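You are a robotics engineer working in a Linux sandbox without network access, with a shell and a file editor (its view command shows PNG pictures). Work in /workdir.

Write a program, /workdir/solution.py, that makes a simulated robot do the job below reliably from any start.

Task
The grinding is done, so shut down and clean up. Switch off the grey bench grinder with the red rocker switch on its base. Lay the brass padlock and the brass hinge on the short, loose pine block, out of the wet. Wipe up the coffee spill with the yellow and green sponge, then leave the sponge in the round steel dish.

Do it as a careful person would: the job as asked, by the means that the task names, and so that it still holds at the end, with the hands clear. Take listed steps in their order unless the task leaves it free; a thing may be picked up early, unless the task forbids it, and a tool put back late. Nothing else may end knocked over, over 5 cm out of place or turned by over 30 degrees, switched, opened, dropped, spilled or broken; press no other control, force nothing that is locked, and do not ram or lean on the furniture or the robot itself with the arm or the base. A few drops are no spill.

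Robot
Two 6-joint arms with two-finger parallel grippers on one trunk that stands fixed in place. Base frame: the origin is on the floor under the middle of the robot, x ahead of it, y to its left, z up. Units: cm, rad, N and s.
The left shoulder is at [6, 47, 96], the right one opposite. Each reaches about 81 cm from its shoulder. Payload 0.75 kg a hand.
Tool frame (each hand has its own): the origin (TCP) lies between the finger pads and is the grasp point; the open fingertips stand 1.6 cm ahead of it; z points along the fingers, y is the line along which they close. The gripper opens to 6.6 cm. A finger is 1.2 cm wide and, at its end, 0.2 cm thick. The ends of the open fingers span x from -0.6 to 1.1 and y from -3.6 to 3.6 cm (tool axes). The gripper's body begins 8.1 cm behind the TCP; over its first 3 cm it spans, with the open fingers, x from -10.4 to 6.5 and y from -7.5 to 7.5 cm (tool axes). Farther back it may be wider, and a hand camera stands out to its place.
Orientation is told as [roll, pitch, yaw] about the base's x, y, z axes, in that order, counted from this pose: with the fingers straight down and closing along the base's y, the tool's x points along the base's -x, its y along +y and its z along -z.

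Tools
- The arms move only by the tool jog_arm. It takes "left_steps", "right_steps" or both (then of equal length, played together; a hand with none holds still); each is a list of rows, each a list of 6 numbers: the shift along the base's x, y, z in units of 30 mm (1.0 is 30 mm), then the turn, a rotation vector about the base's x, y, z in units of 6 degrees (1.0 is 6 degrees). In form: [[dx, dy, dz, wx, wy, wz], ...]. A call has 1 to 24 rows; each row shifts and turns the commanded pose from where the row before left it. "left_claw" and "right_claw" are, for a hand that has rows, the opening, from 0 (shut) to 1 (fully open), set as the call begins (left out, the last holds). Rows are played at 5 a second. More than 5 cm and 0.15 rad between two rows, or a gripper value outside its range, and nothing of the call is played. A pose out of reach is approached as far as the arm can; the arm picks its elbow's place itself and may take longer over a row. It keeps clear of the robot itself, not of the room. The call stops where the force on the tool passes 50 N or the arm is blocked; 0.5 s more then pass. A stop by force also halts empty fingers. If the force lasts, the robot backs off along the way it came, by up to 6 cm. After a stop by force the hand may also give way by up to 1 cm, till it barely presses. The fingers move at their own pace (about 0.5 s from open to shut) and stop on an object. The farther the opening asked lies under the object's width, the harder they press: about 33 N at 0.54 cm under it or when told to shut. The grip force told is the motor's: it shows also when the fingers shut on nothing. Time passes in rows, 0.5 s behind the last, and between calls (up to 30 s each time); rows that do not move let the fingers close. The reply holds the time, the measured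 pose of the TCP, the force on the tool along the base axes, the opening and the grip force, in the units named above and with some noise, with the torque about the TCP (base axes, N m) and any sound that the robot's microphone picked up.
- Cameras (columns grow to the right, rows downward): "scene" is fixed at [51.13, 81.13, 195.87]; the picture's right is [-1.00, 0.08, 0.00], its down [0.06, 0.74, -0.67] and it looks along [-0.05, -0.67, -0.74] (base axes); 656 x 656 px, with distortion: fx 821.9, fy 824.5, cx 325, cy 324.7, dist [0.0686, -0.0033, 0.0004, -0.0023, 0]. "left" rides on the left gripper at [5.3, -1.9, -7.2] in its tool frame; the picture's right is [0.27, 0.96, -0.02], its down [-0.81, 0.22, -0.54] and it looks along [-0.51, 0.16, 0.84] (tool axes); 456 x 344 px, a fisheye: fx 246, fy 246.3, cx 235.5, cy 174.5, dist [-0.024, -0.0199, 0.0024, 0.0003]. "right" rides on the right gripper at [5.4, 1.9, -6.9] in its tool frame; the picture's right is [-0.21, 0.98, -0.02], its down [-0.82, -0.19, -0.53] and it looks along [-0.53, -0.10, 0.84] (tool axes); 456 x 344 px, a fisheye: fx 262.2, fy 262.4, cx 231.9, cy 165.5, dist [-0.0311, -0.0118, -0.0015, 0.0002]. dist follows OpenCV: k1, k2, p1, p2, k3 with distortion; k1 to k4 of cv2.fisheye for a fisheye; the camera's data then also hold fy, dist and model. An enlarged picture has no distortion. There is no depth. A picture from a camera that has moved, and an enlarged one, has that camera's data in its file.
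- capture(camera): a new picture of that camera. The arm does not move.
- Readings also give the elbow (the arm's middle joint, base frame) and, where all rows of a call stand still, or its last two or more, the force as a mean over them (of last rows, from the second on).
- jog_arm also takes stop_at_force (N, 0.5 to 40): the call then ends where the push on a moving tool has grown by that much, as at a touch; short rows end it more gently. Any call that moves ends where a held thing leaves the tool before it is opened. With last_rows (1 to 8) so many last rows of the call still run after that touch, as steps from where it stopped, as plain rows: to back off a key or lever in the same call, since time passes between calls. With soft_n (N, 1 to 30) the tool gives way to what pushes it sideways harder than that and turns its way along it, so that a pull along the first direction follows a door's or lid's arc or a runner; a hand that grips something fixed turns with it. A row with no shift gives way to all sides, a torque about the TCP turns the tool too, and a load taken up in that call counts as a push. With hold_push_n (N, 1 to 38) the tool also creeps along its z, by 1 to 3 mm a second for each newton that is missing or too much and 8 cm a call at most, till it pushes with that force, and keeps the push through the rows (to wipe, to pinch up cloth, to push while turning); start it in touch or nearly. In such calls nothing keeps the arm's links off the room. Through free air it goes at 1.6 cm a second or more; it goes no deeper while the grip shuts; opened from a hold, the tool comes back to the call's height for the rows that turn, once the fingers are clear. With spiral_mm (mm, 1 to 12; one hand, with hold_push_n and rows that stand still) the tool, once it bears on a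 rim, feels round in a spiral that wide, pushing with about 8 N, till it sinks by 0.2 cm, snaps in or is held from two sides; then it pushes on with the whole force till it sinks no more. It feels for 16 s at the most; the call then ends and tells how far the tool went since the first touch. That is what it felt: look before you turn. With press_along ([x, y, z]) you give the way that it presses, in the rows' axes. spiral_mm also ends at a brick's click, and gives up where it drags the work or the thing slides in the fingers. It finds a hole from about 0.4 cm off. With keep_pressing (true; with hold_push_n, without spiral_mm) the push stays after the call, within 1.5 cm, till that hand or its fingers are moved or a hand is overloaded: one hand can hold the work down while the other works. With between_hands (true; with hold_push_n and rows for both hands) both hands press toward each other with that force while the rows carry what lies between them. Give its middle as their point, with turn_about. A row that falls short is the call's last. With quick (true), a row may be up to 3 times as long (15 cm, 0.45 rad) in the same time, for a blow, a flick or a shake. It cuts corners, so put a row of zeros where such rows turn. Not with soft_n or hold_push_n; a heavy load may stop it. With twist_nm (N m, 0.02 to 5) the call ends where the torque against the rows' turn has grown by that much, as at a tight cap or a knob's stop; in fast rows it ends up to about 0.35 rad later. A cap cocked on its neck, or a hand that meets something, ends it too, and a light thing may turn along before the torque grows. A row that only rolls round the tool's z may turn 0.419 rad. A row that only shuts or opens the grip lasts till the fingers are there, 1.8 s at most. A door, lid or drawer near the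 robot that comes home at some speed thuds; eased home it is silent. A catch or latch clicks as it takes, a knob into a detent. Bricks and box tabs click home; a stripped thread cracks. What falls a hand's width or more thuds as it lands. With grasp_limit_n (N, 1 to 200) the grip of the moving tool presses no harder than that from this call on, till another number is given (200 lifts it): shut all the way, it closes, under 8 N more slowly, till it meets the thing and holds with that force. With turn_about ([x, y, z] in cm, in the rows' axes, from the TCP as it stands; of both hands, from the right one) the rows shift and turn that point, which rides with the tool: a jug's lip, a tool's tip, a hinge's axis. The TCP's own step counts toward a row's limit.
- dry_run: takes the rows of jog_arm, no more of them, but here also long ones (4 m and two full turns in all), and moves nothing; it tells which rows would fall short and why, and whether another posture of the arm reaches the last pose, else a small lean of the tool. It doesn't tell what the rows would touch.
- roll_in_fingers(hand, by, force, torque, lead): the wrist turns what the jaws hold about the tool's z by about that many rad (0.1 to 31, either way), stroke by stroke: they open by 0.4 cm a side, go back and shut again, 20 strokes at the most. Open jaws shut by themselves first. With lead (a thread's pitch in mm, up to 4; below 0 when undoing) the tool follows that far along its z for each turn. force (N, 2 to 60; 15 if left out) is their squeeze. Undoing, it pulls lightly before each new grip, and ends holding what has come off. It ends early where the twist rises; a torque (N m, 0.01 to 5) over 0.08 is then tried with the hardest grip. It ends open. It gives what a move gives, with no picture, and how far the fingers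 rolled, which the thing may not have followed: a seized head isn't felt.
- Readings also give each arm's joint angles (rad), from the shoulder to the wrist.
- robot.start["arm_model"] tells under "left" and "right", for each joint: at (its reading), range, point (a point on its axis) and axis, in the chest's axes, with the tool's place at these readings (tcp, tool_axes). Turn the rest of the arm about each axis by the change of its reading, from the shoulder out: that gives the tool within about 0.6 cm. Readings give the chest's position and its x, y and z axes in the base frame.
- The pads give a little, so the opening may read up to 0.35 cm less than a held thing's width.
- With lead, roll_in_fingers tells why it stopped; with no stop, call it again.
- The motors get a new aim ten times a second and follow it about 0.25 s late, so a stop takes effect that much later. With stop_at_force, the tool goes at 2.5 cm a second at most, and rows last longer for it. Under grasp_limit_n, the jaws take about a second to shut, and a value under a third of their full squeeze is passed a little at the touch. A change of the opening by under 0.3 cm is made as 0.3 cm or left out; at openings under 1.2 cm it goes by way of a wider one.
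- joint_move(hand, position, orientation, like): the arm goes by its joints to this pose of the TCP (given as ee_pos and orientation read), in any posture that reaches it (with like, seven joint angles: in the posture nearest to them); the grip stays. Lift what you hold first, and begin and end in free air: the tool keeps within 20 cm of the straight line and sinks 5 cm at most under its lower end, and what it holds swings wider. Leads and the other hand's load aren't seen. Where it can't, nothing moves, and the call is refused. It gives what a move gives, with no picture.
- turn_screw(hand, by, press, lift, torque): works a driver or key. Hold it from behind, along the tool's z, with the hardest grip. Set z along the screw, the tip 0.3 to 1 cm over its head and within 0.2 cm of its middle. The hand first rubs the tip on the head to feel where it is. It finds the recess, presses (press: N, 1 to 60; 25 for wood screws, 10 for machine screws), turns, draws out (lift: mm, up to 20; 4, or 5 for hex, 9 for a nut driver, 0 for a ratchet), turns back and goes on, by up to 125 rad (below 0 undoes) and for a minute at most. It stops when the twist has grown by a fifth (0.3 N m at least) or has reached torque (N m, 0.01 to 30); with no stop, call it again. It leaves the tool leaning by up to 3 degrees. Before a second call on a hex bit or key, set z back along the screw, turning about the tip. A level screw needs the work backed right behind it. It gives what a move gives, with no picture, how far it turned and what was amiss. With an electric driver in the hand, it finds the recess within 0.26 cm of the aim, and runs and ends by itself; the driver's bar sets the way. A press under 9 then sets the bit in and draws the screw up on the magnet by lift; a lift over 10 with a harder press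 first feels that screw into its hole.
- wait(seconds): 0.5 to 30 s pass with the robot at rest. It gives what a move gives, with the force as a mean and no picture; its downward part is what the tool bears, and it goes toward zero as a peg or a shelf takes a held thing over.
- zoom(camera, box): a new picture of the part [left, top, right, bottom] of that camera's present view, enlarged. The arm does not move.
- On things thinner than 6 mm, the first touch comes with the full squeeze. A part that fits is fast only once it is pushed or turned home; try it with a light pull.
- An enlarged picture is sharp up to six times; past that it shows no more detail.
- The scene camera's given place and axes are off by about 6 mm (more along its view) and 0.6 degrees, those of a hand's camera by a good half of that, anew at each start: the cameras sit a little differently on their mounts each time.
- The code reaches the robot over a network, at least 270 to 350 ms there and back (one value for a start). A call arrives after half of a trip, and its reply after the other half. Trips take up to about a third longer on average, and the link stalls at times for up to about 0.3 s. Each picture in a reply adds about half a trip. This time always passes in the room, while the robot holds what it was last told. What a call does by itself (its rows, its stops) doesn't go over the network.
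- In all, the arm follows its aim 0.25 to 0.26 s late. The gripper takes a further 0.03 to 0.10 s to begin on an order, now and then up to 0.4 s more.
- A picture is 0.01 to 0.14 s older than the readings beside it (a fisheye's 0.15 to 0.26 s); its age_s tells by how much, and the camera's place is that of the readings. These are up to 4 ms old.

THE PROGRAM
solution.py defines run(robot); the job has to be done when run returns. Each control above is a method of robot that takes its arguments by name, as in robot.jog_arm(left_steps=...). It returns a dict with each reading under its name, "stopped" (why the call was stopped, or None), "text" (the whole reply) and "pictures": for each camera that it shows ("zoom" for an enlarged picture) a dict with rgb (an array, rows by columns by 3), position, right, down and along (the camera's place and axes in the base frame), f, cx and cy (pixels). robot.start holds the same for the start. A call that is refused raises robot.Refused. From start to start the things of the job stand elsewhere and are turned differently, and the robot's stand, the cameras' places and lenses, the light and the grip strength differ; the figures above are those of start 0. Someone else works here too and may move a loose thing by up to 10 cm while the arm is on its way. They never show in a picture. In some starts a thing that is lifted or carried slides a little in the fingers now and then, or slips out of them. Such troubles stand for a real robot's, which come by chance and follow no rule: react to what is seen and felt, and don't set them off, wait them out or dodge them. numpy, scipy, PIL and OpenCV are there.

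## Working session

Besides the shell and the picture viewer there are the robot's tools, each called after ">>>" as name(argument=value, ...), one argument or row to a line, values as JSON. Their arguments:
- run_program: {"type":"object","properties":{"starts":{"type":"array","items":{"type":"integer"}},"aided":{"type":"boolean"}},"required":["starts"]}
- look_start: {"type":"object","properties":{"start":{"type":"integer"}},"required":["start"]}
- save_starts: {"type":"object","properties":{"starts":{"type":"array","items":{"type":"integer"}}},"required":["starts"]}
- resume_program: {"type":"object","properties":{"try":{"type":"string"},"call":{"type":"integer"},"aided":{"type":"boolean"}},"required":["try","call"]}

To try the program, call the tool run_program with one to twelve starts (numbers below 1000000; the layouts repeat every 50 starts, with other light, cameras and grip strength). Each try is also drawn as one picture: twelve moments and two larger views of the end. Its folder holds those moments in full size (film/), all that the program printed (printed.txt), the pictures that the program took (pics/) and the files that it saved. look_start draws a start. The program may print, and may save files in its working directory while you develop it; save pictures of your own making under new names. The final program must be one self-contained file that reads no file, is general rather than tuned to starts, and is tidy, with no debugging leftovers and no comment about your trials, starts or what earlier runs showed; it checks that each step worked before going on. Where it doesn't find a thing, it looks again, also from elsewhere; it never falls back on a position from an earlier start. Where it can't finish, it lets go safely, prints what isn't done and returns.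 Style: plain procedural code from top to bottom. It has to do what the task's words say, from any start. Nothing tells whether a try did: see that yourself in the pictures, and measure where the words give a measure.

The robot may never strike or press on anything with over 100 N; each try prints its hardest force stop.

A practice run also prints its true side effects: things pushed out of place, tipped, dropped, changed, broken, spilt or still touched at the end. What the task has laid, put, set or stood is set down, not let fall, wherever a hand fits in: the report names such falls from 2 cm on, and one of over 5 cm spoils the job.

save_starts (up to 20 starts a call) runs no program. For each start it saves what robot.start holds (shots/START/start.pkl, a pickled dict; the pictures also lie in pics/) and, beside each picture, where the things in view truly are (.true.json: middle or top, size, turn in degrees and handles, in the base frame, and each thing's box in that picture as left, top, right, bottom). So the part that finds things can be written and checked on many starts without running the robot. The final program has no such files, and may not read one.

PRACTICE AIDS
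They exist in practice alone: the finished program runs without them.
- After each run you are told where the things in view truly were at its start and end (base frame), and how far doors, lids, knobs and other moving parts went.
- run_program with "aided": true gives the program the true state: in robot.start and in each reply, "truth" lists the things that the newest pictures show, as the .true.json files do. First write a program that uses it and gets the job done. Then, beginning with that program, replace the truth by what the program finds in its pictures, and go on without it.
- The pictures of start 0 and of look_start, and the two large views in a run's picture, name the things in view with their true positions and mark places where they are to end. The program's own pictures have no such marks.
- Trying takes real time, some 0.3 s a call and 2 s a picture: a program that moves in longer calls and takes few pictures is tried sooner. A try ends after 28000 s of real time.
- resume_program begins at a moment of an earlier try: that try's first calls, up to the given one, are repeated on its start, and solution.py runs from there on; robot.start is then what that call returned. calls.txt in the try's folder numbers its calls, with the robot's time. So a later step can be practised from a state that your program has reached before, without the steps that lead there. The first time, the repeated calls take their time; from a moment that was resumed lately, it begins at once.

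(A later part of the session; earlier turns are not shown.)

```bash
cd /workdir && sed -n 1,520p src/5_job.py
```

```text
# ---------------------------------------------------------------- picking and placing

SURE = {'block': 0.8, 'sponge': 0.95, 'dish': 0.88, 'hinge': 0.8, 'padlock': 0.72}  # least scores
OPENING = {'padlock': 0.9, 'hinge': 0.42, 'sponge': 1.0, 'dish': 0.5}
HELD_GAP = {'padlock': (3.0, 4.8), 'hinge': (0.25, 1.0), 'sponge': (3.2, 4.6), 'dish': (0.15, 1.2)}
# Where the fingertips go along a thing, and the hand's yaw against it.
GRIPS = {'padlock': [(0, 0), (0, 180)], 'hinge': [(0, 0), (0, 180)],
         'sponge': [(-1.2, 0), (1.2, 180)]}


def nearer_hand(place):
    return min(SHOULDER, key=lambda hand: apart(place, SHOULDER[hand]))


def within(thing, place):
    """A place along and across a thing, from its middle."""
    offset = (np.asarray(place) - thing['place'])[..., :2]
    return offset @ np.array([unit(thing['yaw'])[:2], unit(thing['yaw'] + 90)[:2]]).T


def raised(pic, height):
    """A picture in which things that lie this high are found as if they lay on the bench."""
    return dict(pic, position=pic['position'] - height * UP)


def without(pic, name, thing):
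    """A picture with a known thing blanked out."""
    turn = Rotation.from_euler('z', thing['yaw'], degrees=True).as_matrix()
    top = shape(name)[0]
    outline = np.r_[top, top * [1, 1, 0]] * [1.06, 1.06, 1] @ turn.T + thing['place']
    usable = pic['usable'].copy()
    cv2.fillConvexPoly(usable, cv2.convexHull(np.rint(project(pic, outline)).astype(np.int32)), 0)
    return dict(pic, usable=usable)


def take_stock(rig):
    """Make a new map and find the things on it, each one where the larger ones leave room."""
    survey(rig)
    chart, rig['things'] = rig['map'], {}
    for name in ('sponge', 'dish', 'block', 'hinge', 'padlock'):
        fits = [fit for fit in find(chart, name, MAP_MIDDLE, MAP_HALF, 4) if fit['score'] > SURE[name]]
        if fits:
            rig['things'][name] = fits[0]
            chart = without(chart, name, fits[0])


def search_bench(rig):
    """Pictures of the whole bench from the hands' cameras."""
    pictures = []
    for hand, ways in (('left', (-60, -40, -20, 10, 40)), ('right', (45, 25, 5))):
        rise(rig, hand)
        for way in ways:
            tip = at(SHOULDER[hand] + 28 * unit(way), 22)
            move(rig, hand, tip, tool_axes(way, 0), claw=1)
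            pictures.append(dict(look(rig, hand), middle=tip + 14 * unit(way)))
        park(rig, hand)
    return pictures


def locate(rig, name):
    """A thing as the map shows it, or else as the hands' cameras find it, or None."""
    if name not in rig['things']:
        fits = [find(pic, name, pic['middle'], 22, 3)[0] for pic in search_bench(rig)]
        best = max(fits, key=lambda fit: fit['score'])
        if best['score'] > SURE[name]:
            rig['things'][name] = best
    return rig['things'].get(name)


def spot(pic, name, thing):
    """The best fit of a thing in a picture, where it was last seen or up to a hand's width off."""
    fits = [refine(pic, name, thing)] + find(pic, name, thing['place'], 11, 2)
    best = max(fits, key=lambda fit: fit['score'] - 0.008 * apart(fit['place'], thing['place']))
    best['yaw'] = thing['yaw'] + wrap(best['yaw'] - thing['yaw'], 360 if name == 'padlock' else 180)
    return best


def strain(rig, hand, tip, yaw, lean):
    """How near a pose takes the arm to the ends of its reach and of its wrist's roll."""
    return (3 * max(0, stretch(rig, hand, tip, tool_axes(yaw, lean)) - FULL_STRETCH + 1)
            + 0.2 * max(0, abs(wrap(yaw - bearing(hand, tip))) - 135))


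def grip_pose(thing, grip):
    """The fingertips' place and the hand's yaw for this grip on a thing."""
    return thing['place'] + grip[0] * unit(thing['yaw']), thing['yaw'] + grip[1]


def gripped_thing(tip, yaw, grip):
    """Where a thing lies that the fingertips hold with this grip."""
    return {'place': tip - grip[0] * unit(yaw - grip[1]), 'yaw': yaw - grip[1]}


def grip_cost(rig, hand, name, grip, lean):
    """Low for a grip within easy reach that keeps the hand's bulk off the things that stand tall."""
    place, yaw = grip_pose(rig['things'][name], grip)
    poses, forward = [(at(place, 4), yaw)], 15
    if name == 'sponge':
        poses = [(at(place + ahead * unit(yaw), 4), yaw + turn) for ahead in (-4, 2.5) for turn in (-6, 6)]
        forward = heading(2 * rig['things']['dish']['place'] + rig['spill'].mean(0) - 3 * place)
    return (max(strain(rig, hand, *pose, lean) for pose in poses) + 0.15 * abs(lean - 20)
            - np.cos(np.radians(yaw - forward)))


def creep(rig, hand, contact, way, axes, early=1.0, late=0.6, give=0.4):
    """Step along a line till the hand is held up near where contact is due, or something clicks."""
    lag, clicks = 0.0, rig['clicks']
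    for _ in range(40):
        before = (hand_pose(rig, hand)[0] - contact) @ way
        if before > late or lag > (give if before > -early else 2.2) or rig['clicks'] != clicks:
            break
        if not move(rig, hand, contact + (before + 0.3) * way, axes):
            break
        gain = (hand_pose(rig, hand)[0] - contact) @ way - before
        lag = 0.0 if gain > 0.18 else lag + 0.3 - gain


def holds(rig, hand, name):
    least, most = HELD_GAP[name]
    return least < finger_gap(rig, hand) < most and finger_force(rig, hand) > 1.5


def hover_over(rig, hand, name):
    """Bring the open hand over a thing, following it if it is moved; gives grip and lean, or None."""
    thing, chosen, stayed = rig['things'][name], None, False
    for _ in range(6):
        costs = {(grip, lean): grip_cost(rig, hand, name, grip, lean)
                 for grip in GRIPS[name] for lean in range(-20, 41, 5)}
        near = stayed and costs[chosen] < min(costs.values()) + 2
        chosen = chosen if near else min(costs, key=costs.get)
        place, yaw = grip_pose(thing, chosen[0])
        axes = tool_axes(yaw, chosen[1])
        if near:
            settle(rig, hand, at(place - 1.5 * unit(yaw), 5.5), axes, 0.4)
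        else:
            move(rig, hand, at(place - 3 * unit(yaw) - 3 * unit(bearing(hand, place)), 9), axes, claw=1)
        seen = spot(look(rig, hand), name, thing)
        if seen['score'] < SURE[name] - 0.1:
            return None
        stayed = apart(seen['place'], thing['place']) < 1.5 and abs(seen['yaw'] - thing['yaw']) < 12
        thing = rig['things'][name] = seen
        if near and stayed:
            return chosen
    return None


def beside_sponge(sponge, lean, side, depth, clearance, turn, height=1.3):
    """The pose with one finger this far past the sponge's near end and this far off its side."""
    yaw = sponge['yaw']
    edge = sponge['place'] + (depth - 4.7) * unit(yaw) + side * (3.2 + clearance) * unit(yaw + 90)
    yaw = yaw + side * turn
    return at(edge - 0.6 * unit(yaw) - side * 3.3 * unit(yaw + 90), height), tool_axes(yaw, lean)


def square_sponge(rig, hand, sponge, lean):
    """Nudge the sponge's near end with both fingers, which fixes where that end lies; or None."""
    settle(rig, hand, *beside_sponge(sponge, lean, 1, -1.4, 0.1, 0, 4.5), 0.4, step=2)
    settle(rig, hand, *beside_sponge(sponge, lean, 1, -1.4, 0.1, 0), 0.3, step=1.5)
    seen = spot(look(rig, hand), 'sponge', sponge)
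    if seen['score'] < 0.4 or apart(seen['place'], sponge['place']) > 1.6:
        return None
    sponge = dict(sponge, place=sponge['place'] + within(sponge, seen['place'])[1] * unit(sponge['yaw'] + 90))
    set_claw(rig, hand, 0.6)
    settle(rig, hand, *beside_sponge(sponge, lean, 1, 0.9, 0.1, 0), 0.3, step=1)
    sponge['place'] += (within(sponge, hand_pose(rig, hand)[0])[0] + 5.3) * unit(sponge['yaw'])
    move(rig, hand, *beside_sponge(sponge, lean, 1, -0.6, 0.1, 0), step=2)
    set_claw(rig, hand, 1)
    return sponge


def grip_sponge(rig, hand, grip, lean):
    """Slip the fingers on from the sponge's end one by one, for it is nearly as wide as they open."""
    sponge = dict(rig['things']['sponge'], yaw=grip_pose(rig['things']['sponge'], grip)[1])
    side = np.copysign(1, wrap(sponge['yaw'] - bearing(hand, sponge['place'])))
    for first in (1.1, 1.3, 0.9):
        seen = square_sponge(rig, hand, sponge, lean)
        if seen is None:
            return False
        move(rig, hand, *beside_sponge(seen, lean, side, -0.4, 0.55, -16), step=2)
        settle(rig, hand, *beside_sponge(seen, lean, side, first, 0.55, -16), step=2)
        for stage in ((first, -0.15, -16), (first, -0.5, 4), (2.6, -0.4, 4)):
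            move(rig, hand, *beside_sponge(seen, lean, side, *stage), step=1)
        depth = 0.7
        for push in range(4):
            sponge = rig['things']['sponge'] = spot(look(rig, hand), 'sponge', seen)
            before, depth = depth, within(sponge, hand_pose(rig, hand)[0])[0] + 5.3
            if not before + 0.3 < depth < 3.5:
                break
            move(rig, hand, *beside_sponge(sponge, lean, side, min(depth + 2, 4.3), 0.1, 0), step=1)
        if depth > 2.9:
            set_claw(rig, hand, 0.55)
            if finger_force(rig, hand) > 4:
                return True
            set_claw(rig, hand, 1)
        tip, axes = hand_pose(rig, hand)
        move(rig, hand, tip + (max(depth, 0) + 2) * unit(heading(axes[:, 0])), step=1)
        sponge = spot(look(rig, hand), 'sponge', sponge)
    return False


def grip_brass(rig, hand, name, grip, lean):
    """Shut the fingers on the padlock's body or on the hinge's knuckle."""
    thing = rig['things'][name]
    place, yaw = grip_pose(thing, grip)
    axes = tool_axes(yaw, lean)
    set_claw(rig, hand, OPENING[name])
    settle(rig, hand, at(place, max(HEIGHT[name] + 1, 2)), axes, 0.2, step=1.5)
    seen = refine(look(rig, hand), name, thing)
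    if seen['score'] < 0.7 * thing['score']:
        return False
    floor = 0.55 * abs(np.sin(np.radians(lean))) + (HEIGHT[name] if name == 'hinge' else 0)
    creep(rig, hand, at(grip_pose(seen, grip)[0], floor), -UP, axes, late=0.6 if name == 'hinge' else -0.3)
    set_claw(rig, hand, 0)
    if holds(rig, hand, name):
        return True
    set_claw(rig, hand, max(OPENING[name], min(1, (finger_gap(rig, hand) + 1.8) / 6.6)))
    return False


def pick(rig, hand, name):
    """Grip a thing on the bench; gives how it lies in the hand and where it was taken, or None."""
    chosen = hover_over(rig, hand, name)
    if chosen is None:
        return None
    if not (grip_sponge(rig, hand, *chosen) if name == 'sponge' else grip_brass(rig, hand, name, *chosen)):
        return None
    thing, (tip, axes) = rig['things'][name], hand_pose(rig, hand)
    return {'grip': (within(thing, tip)[0], 0) if name == 'sponge' else chosen[0], 'lean': chosen[1],
            'size': thing['size'], 'height': tip[2] - BENCH, 'home': (tip, axes)}


def look_past(rig, hand, name, held):
    """A picture of the hand's camera without the thing that the hand holds."""
    pic = look(rig, hand)
    tip, axes = hand_pose(rig, hand)
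    return without(pic, name, gripped_thing(tip - held['height'] * UP, heading(-axes[:, 0]), held['grip']))


def pose_on_block(rig, hand, name, held):
    """The place, yaw and lean that lay a brass part on its own half of the block."""
    block = rig['things']['block']
    end = unit(rig['far end'] + wrap(block['yaw'] - rig['far end'], 180))
    length, width, ahead, half = (6.25, 4, 1.3, 1) if name == 'padlock' else (7.6, 6.3, 0, -1)
    options = []
    for turn in range(0, 360, 15):
        yaw = block['yaw'] + turn
        along, across = abs(unit(turn)[:2]) * held['size'] / 2
        extent, breadth = length * along + width * across, length * across + width * along
        place = (block['place'] + half * end * max(6.4 - extent, extent + 0.4 + 0.6 * half - 0.25)
                 - ahead * held['size'] * unit(yaw - held['grip'][1]))
        for more in (-10, -5, 0, 5, 10, 15, 20):
            lean = held['lean'] + more
            cost = (strain(rig, hand, at(place, HEIGHT['block'] + 2), yaw, lean) + 0.15 * abs(more)
                    + 2 * extent + max(0, breadth - 3.8) - np.cos(np.radians(yaw - bearing(hand, place))))
            options.append((cost, place, yaw, lean))
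    return min(options, key=lambda option: option[0])[1:]


def pose_in_dish(rig, hand, name, held):
    """The place, yaw and lean that lay the sponge in the middle of the dish."""
    middle = rig['things']['dish']['place']
    place, yaw = grip_pose({'place': middle, 'yaw': bearing(hand, middle) - held['grip'][1]}, held['grip'])
    return place, yaw, min(held['lean'] + np.arange(0, 25, 2),
                           key=lambda lean: strain(rig, hand, at(place, 4), yaw, lean) + 0.15 * lean)


def put(rig, hand, name, held, target):
    """Carry a held thing to the block or the dish and set it down, or back if that is not found."""
    plan, floor = (pose_on_block, HEIGHT['block']) if target == 'block' else (pose_in_dish, 0.3)
    height = held['height'] + HEIGHT[target] + 2.2
    rise(rig, hand, height + 1.5)
    for _ in range(5):
        place, yaw, lean = plan(rig, hand, name, held)
        settle(rig, hand, at(place, height), tool_axes(yaw, lean), 0.5, step=2.5)
        if not holds(rig, hand, name):
            return
        known = rig['things'][target]
        seen = spot(look_past(rig, hand, name, held), target, known)
        if seen['score'] < 0.5:
            seen = max(seen, spot(scene_picture(rig), target, known), key=lambda fit: fit['score'])
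        if seen['score'] > 0.4:
            rig['things'][target] = seen
            if apart(seen['place'], known['place']) < 0.8:
                place, yaw, lean = plan(rig, hand, name, held)
                return set_down(rig, hand, name, at(place, held['height'] + floor), tool_axes(yaw, lean))
        else:
            move(rig, hand, at(held['home'][0], height), held['home'][1], step=2.5)
            seen = find(scene_picture(rig), target, MAP_MIDDLE, MAP_HALF, 4)[0]
            if seen['score'] < SURE[target]:
                break
            rig['things'][target] = seen
    set_down(rig, hand, name, *held['home'])


def set_down(rig, hand, name, tip, axes):
    """Lower a held thing till it rests, then open the fingers and take them off it."""
    settle(rig, hand, at(tip, hand_pose(rig, hand)[0][2] - BENCH), axes, 0.3, step=2.5)
    move(rig, hand, tip + 1.8 * UP, axes, step=1.2)
    creep(rig, hand, tip, -UP, axes, early=1.4, late=0.1 if name == 'sponge' else 0.8)
    let_go(rig, hand, name)


def sponge_clings(rig, hand):
    """Whether the sponge follows the fingers as they close a little and open again."""
    pictures = []
    for claw in (0.55, 1):
        set_claw(rig, hand, claw)
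        pictures.append(look(rig, hand))
    return green_change(*pictures) > 0.06


def let_go(rig, hand, name):
    """Open the fingers just clear of a thing that rests, and lift them off it."""
    tip, axes = hand_pose(rig, hand)
    if name == 'sponge':
        set_claw(rig, hand, 1)
        for attempt in range(8):
            if attempt in (2, 4, 6):
                move(rig, hand, at(tip, 3), axes, step=1)
            move(rig, hand, at(tip, 5.2), axes, step=4.2)
            if not sponge_clings(rig, hand):
                break
    else:
        set_claw(rig, hand, min(1, (finger_gap(rig, hand) + 1.8) / 6.6))
        move(rig, hand, tip + 3.5 * UP, axes, step=1)
    rise(rig, hand)


# ---------------------------------------------------------------- the grinder

def switched_off(rig):
    return rig['clicks'] % 2 == 1


def sight_rocker(rig, hand, hint):
    """The rocker's middle as a hand's camera sees it, looking along the back of the bench."""
    for aside in (0, -12, 12, -24, 24):
        way = bearing(hand, hint + [0, aside, 0])
        distance = min(apart(hint, SHOULDER[hand]) - 17, 60)
        move(rig, hand, at(SHOULDER[hand] + distance * unit(way), TRAVEL), tool_axes(way, 25), claw=1)
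        rocker = find_rocker(look(rig, hand), hint + [0, aside, 0], 16)
        if rocker is not None:
            way = bearing(hand, rocker)
            settle(rig, hand, at(rocker - 12 * unit(way), 7.5), tool_axes(way, 40), 0.6)
            closer = find_rocker(look(rig, hand), rocker, 6)
            return rocker if closer is None else closer
    return None


def finger_lean(rig, hand, rocker):
    """The lean at which the fingers reach the rocker with the hand clear of things, or None."""
    way = bearing(hand, rocker)
    for lean in range(44, 65, 2):
        axes = tool_axes(way, lean)
        if stretch(rig, hand, at(rocker + 0.2 * unit(way), 3.4), axes) > FULL_STRETCH:
            continue
        tips = [at(rocker - back * unit(way), 3.4) for back in (0, 1.5, 3)]
        parts = [(tip + axes @ part, size) for tip in tips
                 for part, size in ((np.zeros(3), 2.5), (rig[hand]['seat'], 1.8))]
        if not any(apart(part, rig['things'][name]['place']) < radius + size + 0.7
                   and part[2] - size < BENCH + HEIGHT[name]
                   for name, radius in (('dish', DISH_RIM), ('sponge', 5.5)) if name in rig['things']
                   for part, size in parts):
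            return lean
    return None


def press_with_fingers(rig, hand, rocker, lean):
    """Push the rocker's raised upper half with the shut fingers."""
    way = bearing(hand, rocker)
    axes, forward = tool_axes(way, lean), unit(way)
    move(rig, hand, at(rocker - 3 * forward, 7), axes, step=2, claw=0.55)
    settle(rig, hand, at(rocker - 2.5 * forward, 3.6), axes, 0.3, step=1.5)
    closer = find_rocker(look(rig, hand), rocker, 5)
    if closer is not None:
        rocker = rocker + (closer - rocker) @ axes[:, 1] * axes[:, 1]
    set_claw(rig, hand, 0)
    for height in (3.35, 3.0, 3.7):
        settle(rig, hand, at(rocker - 2 * forward, height), axes, 0.2)
        creep(rig, hand, at(rocker - 0.5 * forward, height), forward, axes, 0.6, 1.0, 0.9)
        move(rig, hand, at(rocker - 3 * forward, height + 0.5), axes, step=1.5)
        if switched_off(rig):
            break
    move(rig, hand, at(rocker - 4 * forward, 9), axes, step=2)
    move(rig, hand, at(rocker - 16 * forward, TRAVEL), tool_axes(way, 30))


def grip_dish(rig, hand, way):
    """Take the dish by its near wall, the hand leant so that it reaches far along this bearing."""
    side = np.sign(rig[hand]['seat'][1])
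    axes, inward = tool_axes(way - 45 * side, 35, 21 * side), unit(way + 45 * side)
    for attempt in range(4):
        dish = rig['things']['dish']
        move(rig, hand, at(dish['place'] - 8 * inward, 7 if attempt else 9), axes, claw=OPENING['dish'])
        seen = rig['things']['dish'] = spot(look(rig, hand), 'dish', dish)
        if seen['score'] < 0.55:
            return False
        if attempt and apart(seen['place'], dish['place']) < 1:
            break
    settle(rig, hand, at(seen['place'] - 7.8 * inward, 5.8), axes, 0.3)
    settle(rig, hand, at(seen['place'] - 6.4 * inward, 2.2), axes, 0.2, step=1)
    set_claw(rig, hand, 0)
    return holds(rig, hand, 'dish')


def slide_dish(rig, hand, tip, axes):
    """Slide the held dish over the bench in a straight line; tells whether it is still held."""
    start = at(hand_pose(rig, hand)[0], tip[2] - BENCH)
    for place in np.linspace(start, tip, 2 + int(apart(start, tip) / 3))[1:]:
        if holds(rig, hand, 'dish'):
            move(rig, hand, place, axes, step=1.2)
    return holds(rig, hand, 'dish')


def press_with_dish(rig, hand, rocker):
    """Push a rocker that the fingers cannot reach with the dish's rim, and put the dish back."""
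    home = None
    for _ in range(4):
        if locate(rig, 'dish') is None:
            return
        if home is not None and switched_off(rig) and apart(rig['things']['dish']['place'], home) < 3:
            return
        if grip_dish(rig, hand, bearing(hand, rocker)):
            tip, axes = hand_pose(rig, hand)
            offset = tip - rig['things']['dish']['place']
            home = rig['things']['dish']['place'] if home is None else home
            contact = at(rocker - DISH_RIM * unit(0), 0) + offset
            if not switched_off(rig) and slide_dish(rig, hand, contact - 2.5 * unit(0), axes):
                look(rig, hand)
                creep(rig, hand, contact, unit(0), axes, 0.6, 1.5, 0.9)
                slide_dish(rig, hand, contact - 3 * unit(0), axes)
            if slide_dish(rig, hand, home + offset, axes):
                settle(rig, hand, home + offset, axes, 0.3)
        let_go(rig, hand, 'dish')
        take_stock(rig)


def switch_off_grinder(rig):
    hint = find_rocker(rig['map'], MAP_MIDDLE, MAP_HALF)
    hints = [] if hint is None else [hint]
    hints += [at(SHOULDER[hand] + 78 * unit(way), 0) for hand, way in (('right', 15), ('left', -15))]
    for hint in hints:
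        hand = nearer_hand(hint)
        rocker = sight_rocker(rig, hand, hint)
        if rocker is not None:
            lean = finger_lean(rig, hand, rocker)
            if lean is not None:
                press_with_fingers(rig, hand, rocker, lean)
            if not switched_off(rig):
                press_with_dish(rig, hand, rocker)
        park(rig, hand)
        if rocker is not None:
            break
    return switched_off(rig)


# ---------------------------------------------------------------- the brass parts

def lies_on_block(rig, name):
    block = rig['things'].get('block')
    if block is None:
        return False
    fit = find(raised(rig['map'], HEIGHT['block']), name, block['place'], 7, 3)[0]
    return fit['score'] > 0.6 and all(abs(within(block, fit['place'])) < (6.5, 3.5))


def lay_on_block(rig, name):
    for _ in range(4):
        block, thing = locate(rig, 'block'), locate(rig, name)
        if block is not None and thing is not None:
            hand = nearer_hand((block['place'] + thing['place']) / 2)
            way = bearing(hand, block['place'])
            rig.setdefault('far end', way + wrap(block['yaw'] - way, 180))
            held = pick(rig, hand, name)
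            if held is not None:
                put(rig, hand, name, held, 'block')
        take_stock(rig)
        if lies_on_block(rig, name):
            return True
    return False


# ---------------------------------------------------------------- the spill and the sponge

def room_for_sponge(rig, sponge):
    """Whether the sponge can lie so without pushing the block or the dish."""
    turn = Rotation.from_euler('z', sponge['yaw'], degrees=True).as_matrix()
    area = np.mgrid[-4.7:4.7:20j, -3.1:3.1:14j, 0:1].reshape(3, -1).T @ turn.T + sponge['place']
    block, dish = rig['things'].get('block'), rig['things'].get('dish')
    return not (block is not None and (abs(within(block, area)) < (7.6, 4.6)).all(1).any()
                or dish is not None and np.linalg.norm(within(dish, area), axis=1).min() < DISH_RIM + 0.5)


def strokes(rig, wet, yaw):
    """The sponge's way in sideways strokes over the wet places, and the share that it covers."""
    frame = {'place': wet.mean(0), 'yaw': yaw}
    cells = within(frame, wet)
    low, high = cells.min(0), cells.max(0)
    spread = max(1, (high[0] - low[0]) / 2 - 2)
    ends, covered = [], np.zeros(len(wet), bool)
    for lane in (low[0] + high[0]) / 2 + spread * np.array([1, 0, -1]):
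        middle = frame['place'] + lane * unit(yaw)
        free = [s for s in np.arange(low[1] - 1.5, high[1] + 1.5, 0.25)
                if room_for_sponge(rig, {'place': middle + s * unit(yaw + 90), 'yaw': yaw})]
        if free:
            free = max(np.split(free, np.flatnonzero(np.diff(free) > 0.3) + 1), key=len)
            ends += [middle + s * unit(yaw + 90) for s in (free.mean(), free[0], free[-1], free.mean())]
            covered |= ((abs(cells[:, 0] - lane) < 4) & (cells[:, 1] > free[0] - 2)
                        & (cells[:, 1] < free[-1] + 2))
    return ends, covered.mean()


def wipe(rig, hand, held, wet, press):
    """Press the held sponge on the bench and rub it over the wet places."""
    way = bearing(hand, wet.mean(0))
    yaw = max(way + np.arange(-90, 91, 15), key=lambda y: strokes(rig, wet, y)[1] - abs(y - way) / 5000)
    ends = [end - abs(held['grip'][0]) * unit(yaw) for end in strokes(rig, wet, yaw)[0]]
    axes, height = tool_axes(yaw, held['lean']), max(0.8, held['height'] - press)
    if not ends:
        return
```

```bash
cd /workdir && sed -n 520,600p src/5_job.py; cat src/1_head.py; cat src/2_see.py
```

```text
        return
    rise(rig, hand, held['height'] + 7.5)
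    settle(rig, hand, at(ends[1], held['height'] + 6), axes, 0.5, step=2.5)
    look(rig, hand)
    for lift in (3, 1.5, 0.6, 0):
        move(rig, hand, at(ends[1], height + lift), axes, step=1.5)
    for first, last in zip(ends[1:], ends[2:]):
        for place in np.linspace(first, last, 2 + int(apart(first, last) / 5))[1:]:
            if holds(rig, hand, 'sponge'):
                move(rig, hand, at(place, height), axes, step=1.2)
    rise(rig, hand, held['height'] + 7.5)


def spill_left(rig, pic):
    """What a picture of the scene shows to be left of the spill, or None where it is gone."""
    for name in ('block', 'dish'):
        if name in rig['things']:
            pic = without(pic, name, rig['things'][name])
    wet = still_wet(pic, rig['spill'])
    return wet if len(wet) > 8 else None


def lies_in_dish(rig):
    sponge, dish = rig['things'].get('sponge'), rig['things'].get('dish')
    return sponge is not None and dish is not None and apart(sponge['place'], dish['place']) < 3.5


def wipe_spill(rig):
    """Wipe till the bench is seen to be dry, then set the sponge in the dish."""
    rig['spill'] = wet = find_spill(rig['map'])
    if wet is None:
        found = [spill for spill in map(find_spill, search_bench(rig)) if spill is not None]
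        if not found:
            return False
        rig['spill'] = wet = max(found, key=len)
    away = unit(heading(wet.mean(0) - rig['map']['position']))
    for _ in range(4):
        if locate(rig, 'sponge') is not None and locate(rig, 'dish') is not None:
            hand = nearer_hand(rig['things']['dish']['place'])
            held = pick(rig, hand, 'sponge')
            for press in (0.35, 0.5, 0.65, 0.8):
                if held is not None and wet is not None and holds(rig, hand, 'sponge'):
                    wipe(rig, hand, held, wet, press)
                    move(rig, hand, at(rig['spill'].mean(0) + 13 * away, held['height'] + 6.5), step=2.5)
                    wet = spill_left(rig, scene_picture(rig))
            if held is not None and holds(rig, hand, 'sponge'):
                put(rig, hand, 'sponge', held, 'dish')
        take_stock(rig)
        if lies_in_dish(rig):
            break
    return spill_left(rig, rig['map']) is None


# ---------------------------------------------------------------- the job

def run(robot):
    rig = new_rig(robot)
    steps = ['switch off the grinder', 'lay the padlock on the block', 'lay the hinge on the block',
             'wipe up the spill', 'leave the sponge in the dish']
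    done = 0
    try:
        take_stock(rig)
        done += switch_off_grinder(rig)
        done += done == 1 and lay_on_block(rig, 'padlock')
        done += done == 2 and lay_on_block(rig, 'hinge')
        done += done == 3 and wipe_spill(rig)
        done += done == 4 and lies_in_dish(rig)
    except robot.Refused as refusal:
        print('The robot refused a call:', refusal)
    print('Not done: ' + ', '.join(steps[done:]) if steps[done:] else 'All done.')
"""Switch off the grinder, lay the brass parts on the block, wipe the spill, stow the sponge.

The scene camera gives a map of the bench. Each picture of a hand's camera is laid on the wood
grain of that map, which tells where the hand really is; all goals are given in the map's frame.
Lengths are in cm and angles in degrees.
"""
import cv2
import numpy as np
from scipy.optimize import least_squares
from scipy.spatial.transform import Rotation

BENCH = 86.0  # the height that the map gives to the bench top; the hands measure their own to it
MAP_MIDDLE, MAP_HALF = (55.0, 20.0), (42.0, 86.0)
HEIGHT = {'block': 4.4, 'sponge': 3.2, 'dish': 4.4, 'hinge': 0.2, 'padlock': 1.5, 'rocker': 2.8}
DISH_RIM, DISH_FOOT = 7.4, 5.5
SHOULDER = {'left': np.array([6.0, 47.0, 96.0]), 'right': np.array([6.0, -47.0, 96.0])}
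DOWN = np.diag([-1.0, 1.0, -1.0])
UP = np.array([0.0, 0.0, 1.0])


# ---------------------------------------------------------------- geometry

def unit(angle):
    return np.array([np.cos(np.radians(angle)), np.sin(np.radians(angle)), 0.0])


def heading(vector):
    return np.degrees(np.arctan2(vector[1], vector[0]))


def wrap(angle, period=360):
    return (angle + period / 2) % period - period / 2


def ramp(value, low, high):
    return np.clip((value - low) / (high - low), 0, 1)


def apart(a, b):
    return float(np.hypot(a[0] - b[0], a[1] - b[1]))


def at(place, height):
    """The point that high over the bench at this place."""
    return np.array([place[0], place[1], BENCH + height])


def camera_axes(pic):
    return np.array([pic['right'], pic['down'], pic['along']], float)


def project(pic, points):
    """The pixels at which a picture shows these points."""
    seen = (np.asarray(points, float) - pic['position']) @ camera_axes(pic).T
    x, y, z = seen[..., 0], seen[..., 1], seen[..., 2]
    if pic.get('model') == 'fisheye':
        k = pic['dist']
        radius = np.maximum(np.hypot(x, y), 1e-9)
        t = np.arctan2(radius, z)
        scale = t * np.polyval([k[3], k[2], k[1], k[0], 1], np.minimum(t * t, 2)) / radius
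    else:
        scale = 1 / np.maximum(z, 1e-3)
    return np.stack([pic['cx'] + pic['f'] * x * scale,
                     pic['cy'] + pic.get('fy', pic['f']) * y * scale], -1)


def top_view(pic, middle, half, height, res):
    """A picture spread on a level plane: its colours, where it reaches, each pixel's place."""
    spans = [np.arange(-round(h * res), round(h * res) + 1) / res for h in np.broadcast_to(half, 2)]
    x, y = np.meshgrid(middle[0] + spans[0], middle[1] + spans[1])
    places = np.dstack([x, y, np.full_like(x, BENCH + height)])
    pixels = project(pic, places).astype(np.float32)
    rgb = cv2.remap(pic['rgb'], pixels, None, cv2.INTER_LINEAR)
    shown = cv2.remap(pic['usable'], pixels, None, cv2.INTER_NEAREST) > 0
    return rgb, shown, places


def blur(image, sigma):
    return cv2.GaussianBlur(image.astype(np.float32), (0, 0), sigma)


def grow(mask, pixels):
    size = 2 * int(pixels) + 1
    disc = cv2.getStructuringElement(cv2.MORPH_ELLIPSE, (size, size))
    return cv2.dilate(mask.astype(np.uint8), disc) > 0


# ---------------------------------------------------------------- finding things in pictures

def tints(rgb, wood):
    """Lightness, redness and yellowness, each as a logarithm against the bench's own colour."""
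    log = np.log(rgb.astype(np.float32) + 6) - np.log(np.float32(wood) + 6)
    return log.mean(-1), log[..., 0] - log[..., 1], log[..., 1] - log[..., 2]


def bare_wood(rgb, wood):
    light, red, yellow = (blur(t, 1.5) for t in tints(rgb, wood))
    return (light > -1.0) & (abs(red) < 0.09) & (abs(yellow) < 0.11) & (red + yellow > -0.15)


def likeness(name, light, red, yellow):
    """How well each pixel's colour suits the thing, from 0 to 1."""
    if name == 'sponge':
        return ramp(-red, 0.3, 0.55)
    if name == 'dish':
        return ramp(-red - yellow, 0.1, 0.22)
    if name == 'block':
        return ramp(yellow, 0.02, 0.12) * ramp(red, -0.2, -0.1) - ramp(-yellow, 0.08, 0.16)
    glare = ramp(light, 0.35, 0.5)
    return np.maximum(ramp(yellow, 0.1, 0.35) * ramp(red, -0.25, -0.15) * ramp(red, 0.45, 0.3), glare)


def features(pic, name, middle, half, res):
    """Edge directions and colour likeness in a top view at the height of the thing's top."""
    rgb, shown, places = top_view(pic, middle, half, HEIGHT[name], res)
    light, red, yellow = tints(rgb, pic['wood'])
    light, red, yellow = blur(light, res / 14), blur(red, res / 9), blur(yellow, res / 9)
    layers = np.dstack([light, 2 * red, 2 * yellow]) * (res / 8)
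    gx, gy = cv2.Sobel(layers, -1, 1, 0), cv2.Sobel(layers, -1, 0, 1)
    xx, yy, xy = (gx * gx).sum(-1), (gy * gy).sum(-1), (gx * gy).sum(-1)
    strength = np.sqrt(xx + yy) + 1e-6
    weight = ~grow(~shown, res / 4) / (strength * (strength + 0.8))
    colour = (likeness(name, light, red, yellow) - 0.4) * shown
    return np.dstack([(xx - yy) * weight, 2 * xy * weight, colour]).astype(np.float32), places


def oblong(length, width, z, corner=0.0):
    angles = np.radians([a + b for a in (0, 90, 180, 270) for b in (0, 45, 90)])
    signs = np.repeat([[1, 1], [-1, 1], [-1, -1], [1, -1]], 3, axis=0)
    outline = signs * (np.array([length, width]) / 2 - corner)
    outline = outline + corner * np.c_[np.cos(angles), np.sin(angles)]
    return np.c_[outline, np.full(12, z)][list(range(12)) + [0]]


def arc(radius, z, first=0, last=360, x=0.0):
    return np.array([radius * unit(a) + [x, 0, z] for a in np.arange(first, last + 1, 10)])


def shape(name):
    """The top and foot outlines of a thing's coloured body and its other edges.

    The origin lies under the place to grip it; the fingers close along y.
    """
    if name == 'block':
        return oblong(15, 9, 4.4), oblong(15, 9, 0), []
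    if name == 'sponge':
        return oblong(9.35, 6.25, 3.2, 0.8), oblong(9.35, 6.25, 2.5, 0.8), []
    if name == 'dish':
        return arc(DISH_RIM, 4.4), arc(DISH_RIM, 4.3), []
    if name == 'hinge':
        knuckle = [np.array([[-3.8, y, 0.35], [3.8, y, 0.35]]) for y in (-0.35, 0.35)]
        return oblong(7.6, 6.3, 0.2), oblong(7.6, 6.3, 0), knuckle
    shackle = [np.r_[[[1.8, -r, 0.75]], arc(r, 0.75, -90, 90, 3.0), [[1.8, r, 0.75]]]
               for r in (0.85, 1.45)]
    return oblong(3.6, 4, 1.5, 0.2), oblong(3.6, 4, 0, 0.2), shackle


def template(name, place, yaw, size, eye, res):
    """What features() gives for the thing at that place, as seen from the eye."""
    turn = Rotation.from_euler('z', yaw, degrees=True).as_matrix()
    eye = np.asarray(eye) - at(place, 0)

    def flat(points):
        rays = points * [size, size, 1] @ turn.T - eye
        return (eye + rays * (HEIGHT[name] - eye[2]) / rays[:, 2:])[:, :2] * res

    top, foot, others = shape(name)
    hull = cv2.convexHull(flat(np.r_[top, foot]).astype(np.float32))[:, 0]
    lines = [flat(top), np.r_[hull, hull[:1]]] + [flat(line) for line in others]
    half = int(max(abs(line).max() for line in lines) + res + 2)
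    image = np.zeros((2 * half + 1, 2 * half + 1, 3), np.float32)
    count = 0
    for line in lines:
        run = np.r_[0, np.cumsum(np.linalg.norm(np.diff(line, axis=0), axis=1))]
        points = np.c_[tuple(np.interp(np.arange(0, run[-1], 0.5), run, c) for c in line.T)]
        along = np.gradient(points, axis=0)
        angle = 2 * np.arctan2(along[:, 0], -along[:, 1])
        columns, rows = np.rint(points + half).astype(int).T
        np.add.at(image, (rows, columns, 0), np.cos(angle))
        np.add.at(image, (rows, columns, 1), np.sin(angle))
        count += len(points)
    image = blur(image * (1.5 / count), 0.8)
    inside = np.zeros(image.shape[:2], np.uint8)
    cv2.fillConvexPoly(inside, np.rint((hull + half) * 16).astype(np.int32), 1, shift=4)
    around = grow(inside, res) & (inside == 0)
    image[..., 2] = 0.5 * (inside / inside.sum() - around / around.sum())
    return image


def match(pic, name, middle, reach, yaws, sizes, res, count=1):
    """The best fits of a thing's shape within reach of a place, the best one first."""
    models = [(yaw, size, template(name, middle, yaw, size, pic['position'], res))
              for yaw in yaws for size in sizes]
    margin = max(len(model[2]) for model in models) // 2
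    fine = 2 if res < 8 else 1
    half = (np.rint(np.asarray(reach) * res) + margin) / res
    image, places = features(pic, name, middle, half, res * fine)
    if fine > 1:
        image, places = np.ascontiguousarray(blur(image, 1)[::2, ::2]), places[::2, ::2]
    scores = []
    for _, _, model in models:
        cut = margin - len(model) // 2
        part = image[cut:image.shape[0] - cut, cut:image.shape[1] - cut]
        scores.append(cv2.matchTemplate(part, model, cv2.TM_CCORR))
    best, which = np.max(scores, 0), np.argmax(scores, 0)
    fits = []
    for _ in range(count):
        row, column = np.unravel_index(best.argmax(), best.shape)
        yaw, size, _ = models[which[row, column]]
        fits.append({'place': at(places[row + margin, column + margin], 0), 'yaw': yaw,
                     'size': size, 'score': float(best[row, column])})
        cv2.circle(best, (int(column), int(row)), 2 * res, -1, -1)
    return fits


def all_yaws(name, step):
    return np.arange(0, {'dish': 1, 'padlock': 360}.get(name, 180), step)


def refine(pic, name, thing):
    """A closer fit of a thing that is roughly known."""
    res = 16 if name in ('hinge', 'padlock', 'sponge') else 8
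    for reach, turn, growth in ((1.2, 4, 0.04), (0.4, 1.3, 0.02)):
        yaws = [0] if name == 'dish' else thing['yaw'] + turn * np.arange(-2, 3)
        sizes = thing['size'] + growth * np.arange(-1, 2)
        thing = match(pic, name, thing['place'], reach, yaws, sizes, res)[0]
    return thing


def find(pic, name, middle, reach, count=1):
    """The closely fitted candidates for a thing within reach of a place, the best one first."""
    rough = match(pic, name, middle, reach, all_yaws(name, 10), [1.0], 4, count)
    return sorted((refine(pic, name, fit) for fit in rough), key=lambda fit: -fit['score'])


def green_change(first, second):
    """The share of the sponge's green that shows in only one of two pictures from one place."""
    both = ~grow((first['usable'] & second['usable']) == 0, 3)
    a, b = (both & (tints(blur(pic['rgb'], 2), first['wood'])[1] < -0.45) for pic in (first, second))
    return (~grow(a == b, 2)).sum() / max((a | b).sum(), 500)


def blobs(mask, res, least, most):
    """The connected parts of a mask with an area between these bounds."""
    count, labels, stats, _ = cv2.connectedComponentsWithStats(mask.astype(np.uint8))
    return [labels == k for k in range(1, count) if least < stats[k, 4] / res ** 2 < most]


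def find_rocker(pic, middle, half):
    """The middle of the small red patch that is set in grey, or None."""
    res = 8
    rgb, shown, places = top_view(pic, middle, half, HEIGHT['rocker'], res)
    _, red, yellow = (blur(t, 0.8) for t in tints(rgb, pic['wood']))
    best, best_score = None, 0.25
    for blob in blobs(shown & (red > 0.28), res, 0.3, 16):
        around = grow(blob, res) & ~grow(blob, res / 2) & shown
        grey = np.mean((red + yellow)[around] < -0.1)
        score = ramp(grey, 0, 0.4) * min(np.percentile((red - yellow)[blob], 80), 1)
        place = places[blob].mean(0)
        if score > best_score and min(apart(place, s) for s in SHOULDER.values()) < 90:
            best, best_score = place, score
    return best


def find_spill(pic):
    """The places that the brown puddle covers, its highlights included, or None."""
    res = 4
    rgb, shown, places = top_view(pic, MAP_MIDDLE, MAP_HALF, 0, res)
    light, red, yellow = (blur(t, 0.7) for t in tints(rgb, pic['wood']))
    brown = (red > 0.22) & (light < -0.25)
    glint = (red + yellow < -0.15) & (light > 0.1) & grow(brown, 4 * res)
    wet = ~grow(~grow((brown | glint) & shown, 1), 1)
    bare = bare_wood(rgb, pic['wood'])
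    best, best_score = None, 0.3
    for blob in blobs(grow(~grow(~wet, 2), 2), res, 12, 200):
        around = grow(blob, 2 * res) & ~grow(blob, res)
        score = bare[around].mean() * ramp(np.percentile(red[blob], 85), 0.2, 0.55)
        if score > best_score:
            best, best_score = places[grow(blob, 2) & wet], score
    return best


def still_wet(pic, spill):
    """The places in and round the former spill that are browner than the bench about them."""
    res, half = 4, 14
    rgb, shown, places = top_view(pic, spill.mean(0), half, 0, res)
    former = np.zeros(shown.shape, bool)
    columns, rows = np.clip(np.rint((spill - places[0, 0])[:, :2] * res), 0, 2 * half * res).astype(int).T
    former[rows, columns] = True
    light, red, _ = (blur(t, 1) for t in tints(rgb, pic['wood']))
    around = shown & grow(former, 4 * res) & ~grow(former, 2 * res)
    brown = (red > np.median(red[around]) + 0.1) & (light < np.median(light[around]) - 0.08)
    return places[grow(former, 1.5 * res) & shown & brown]
```

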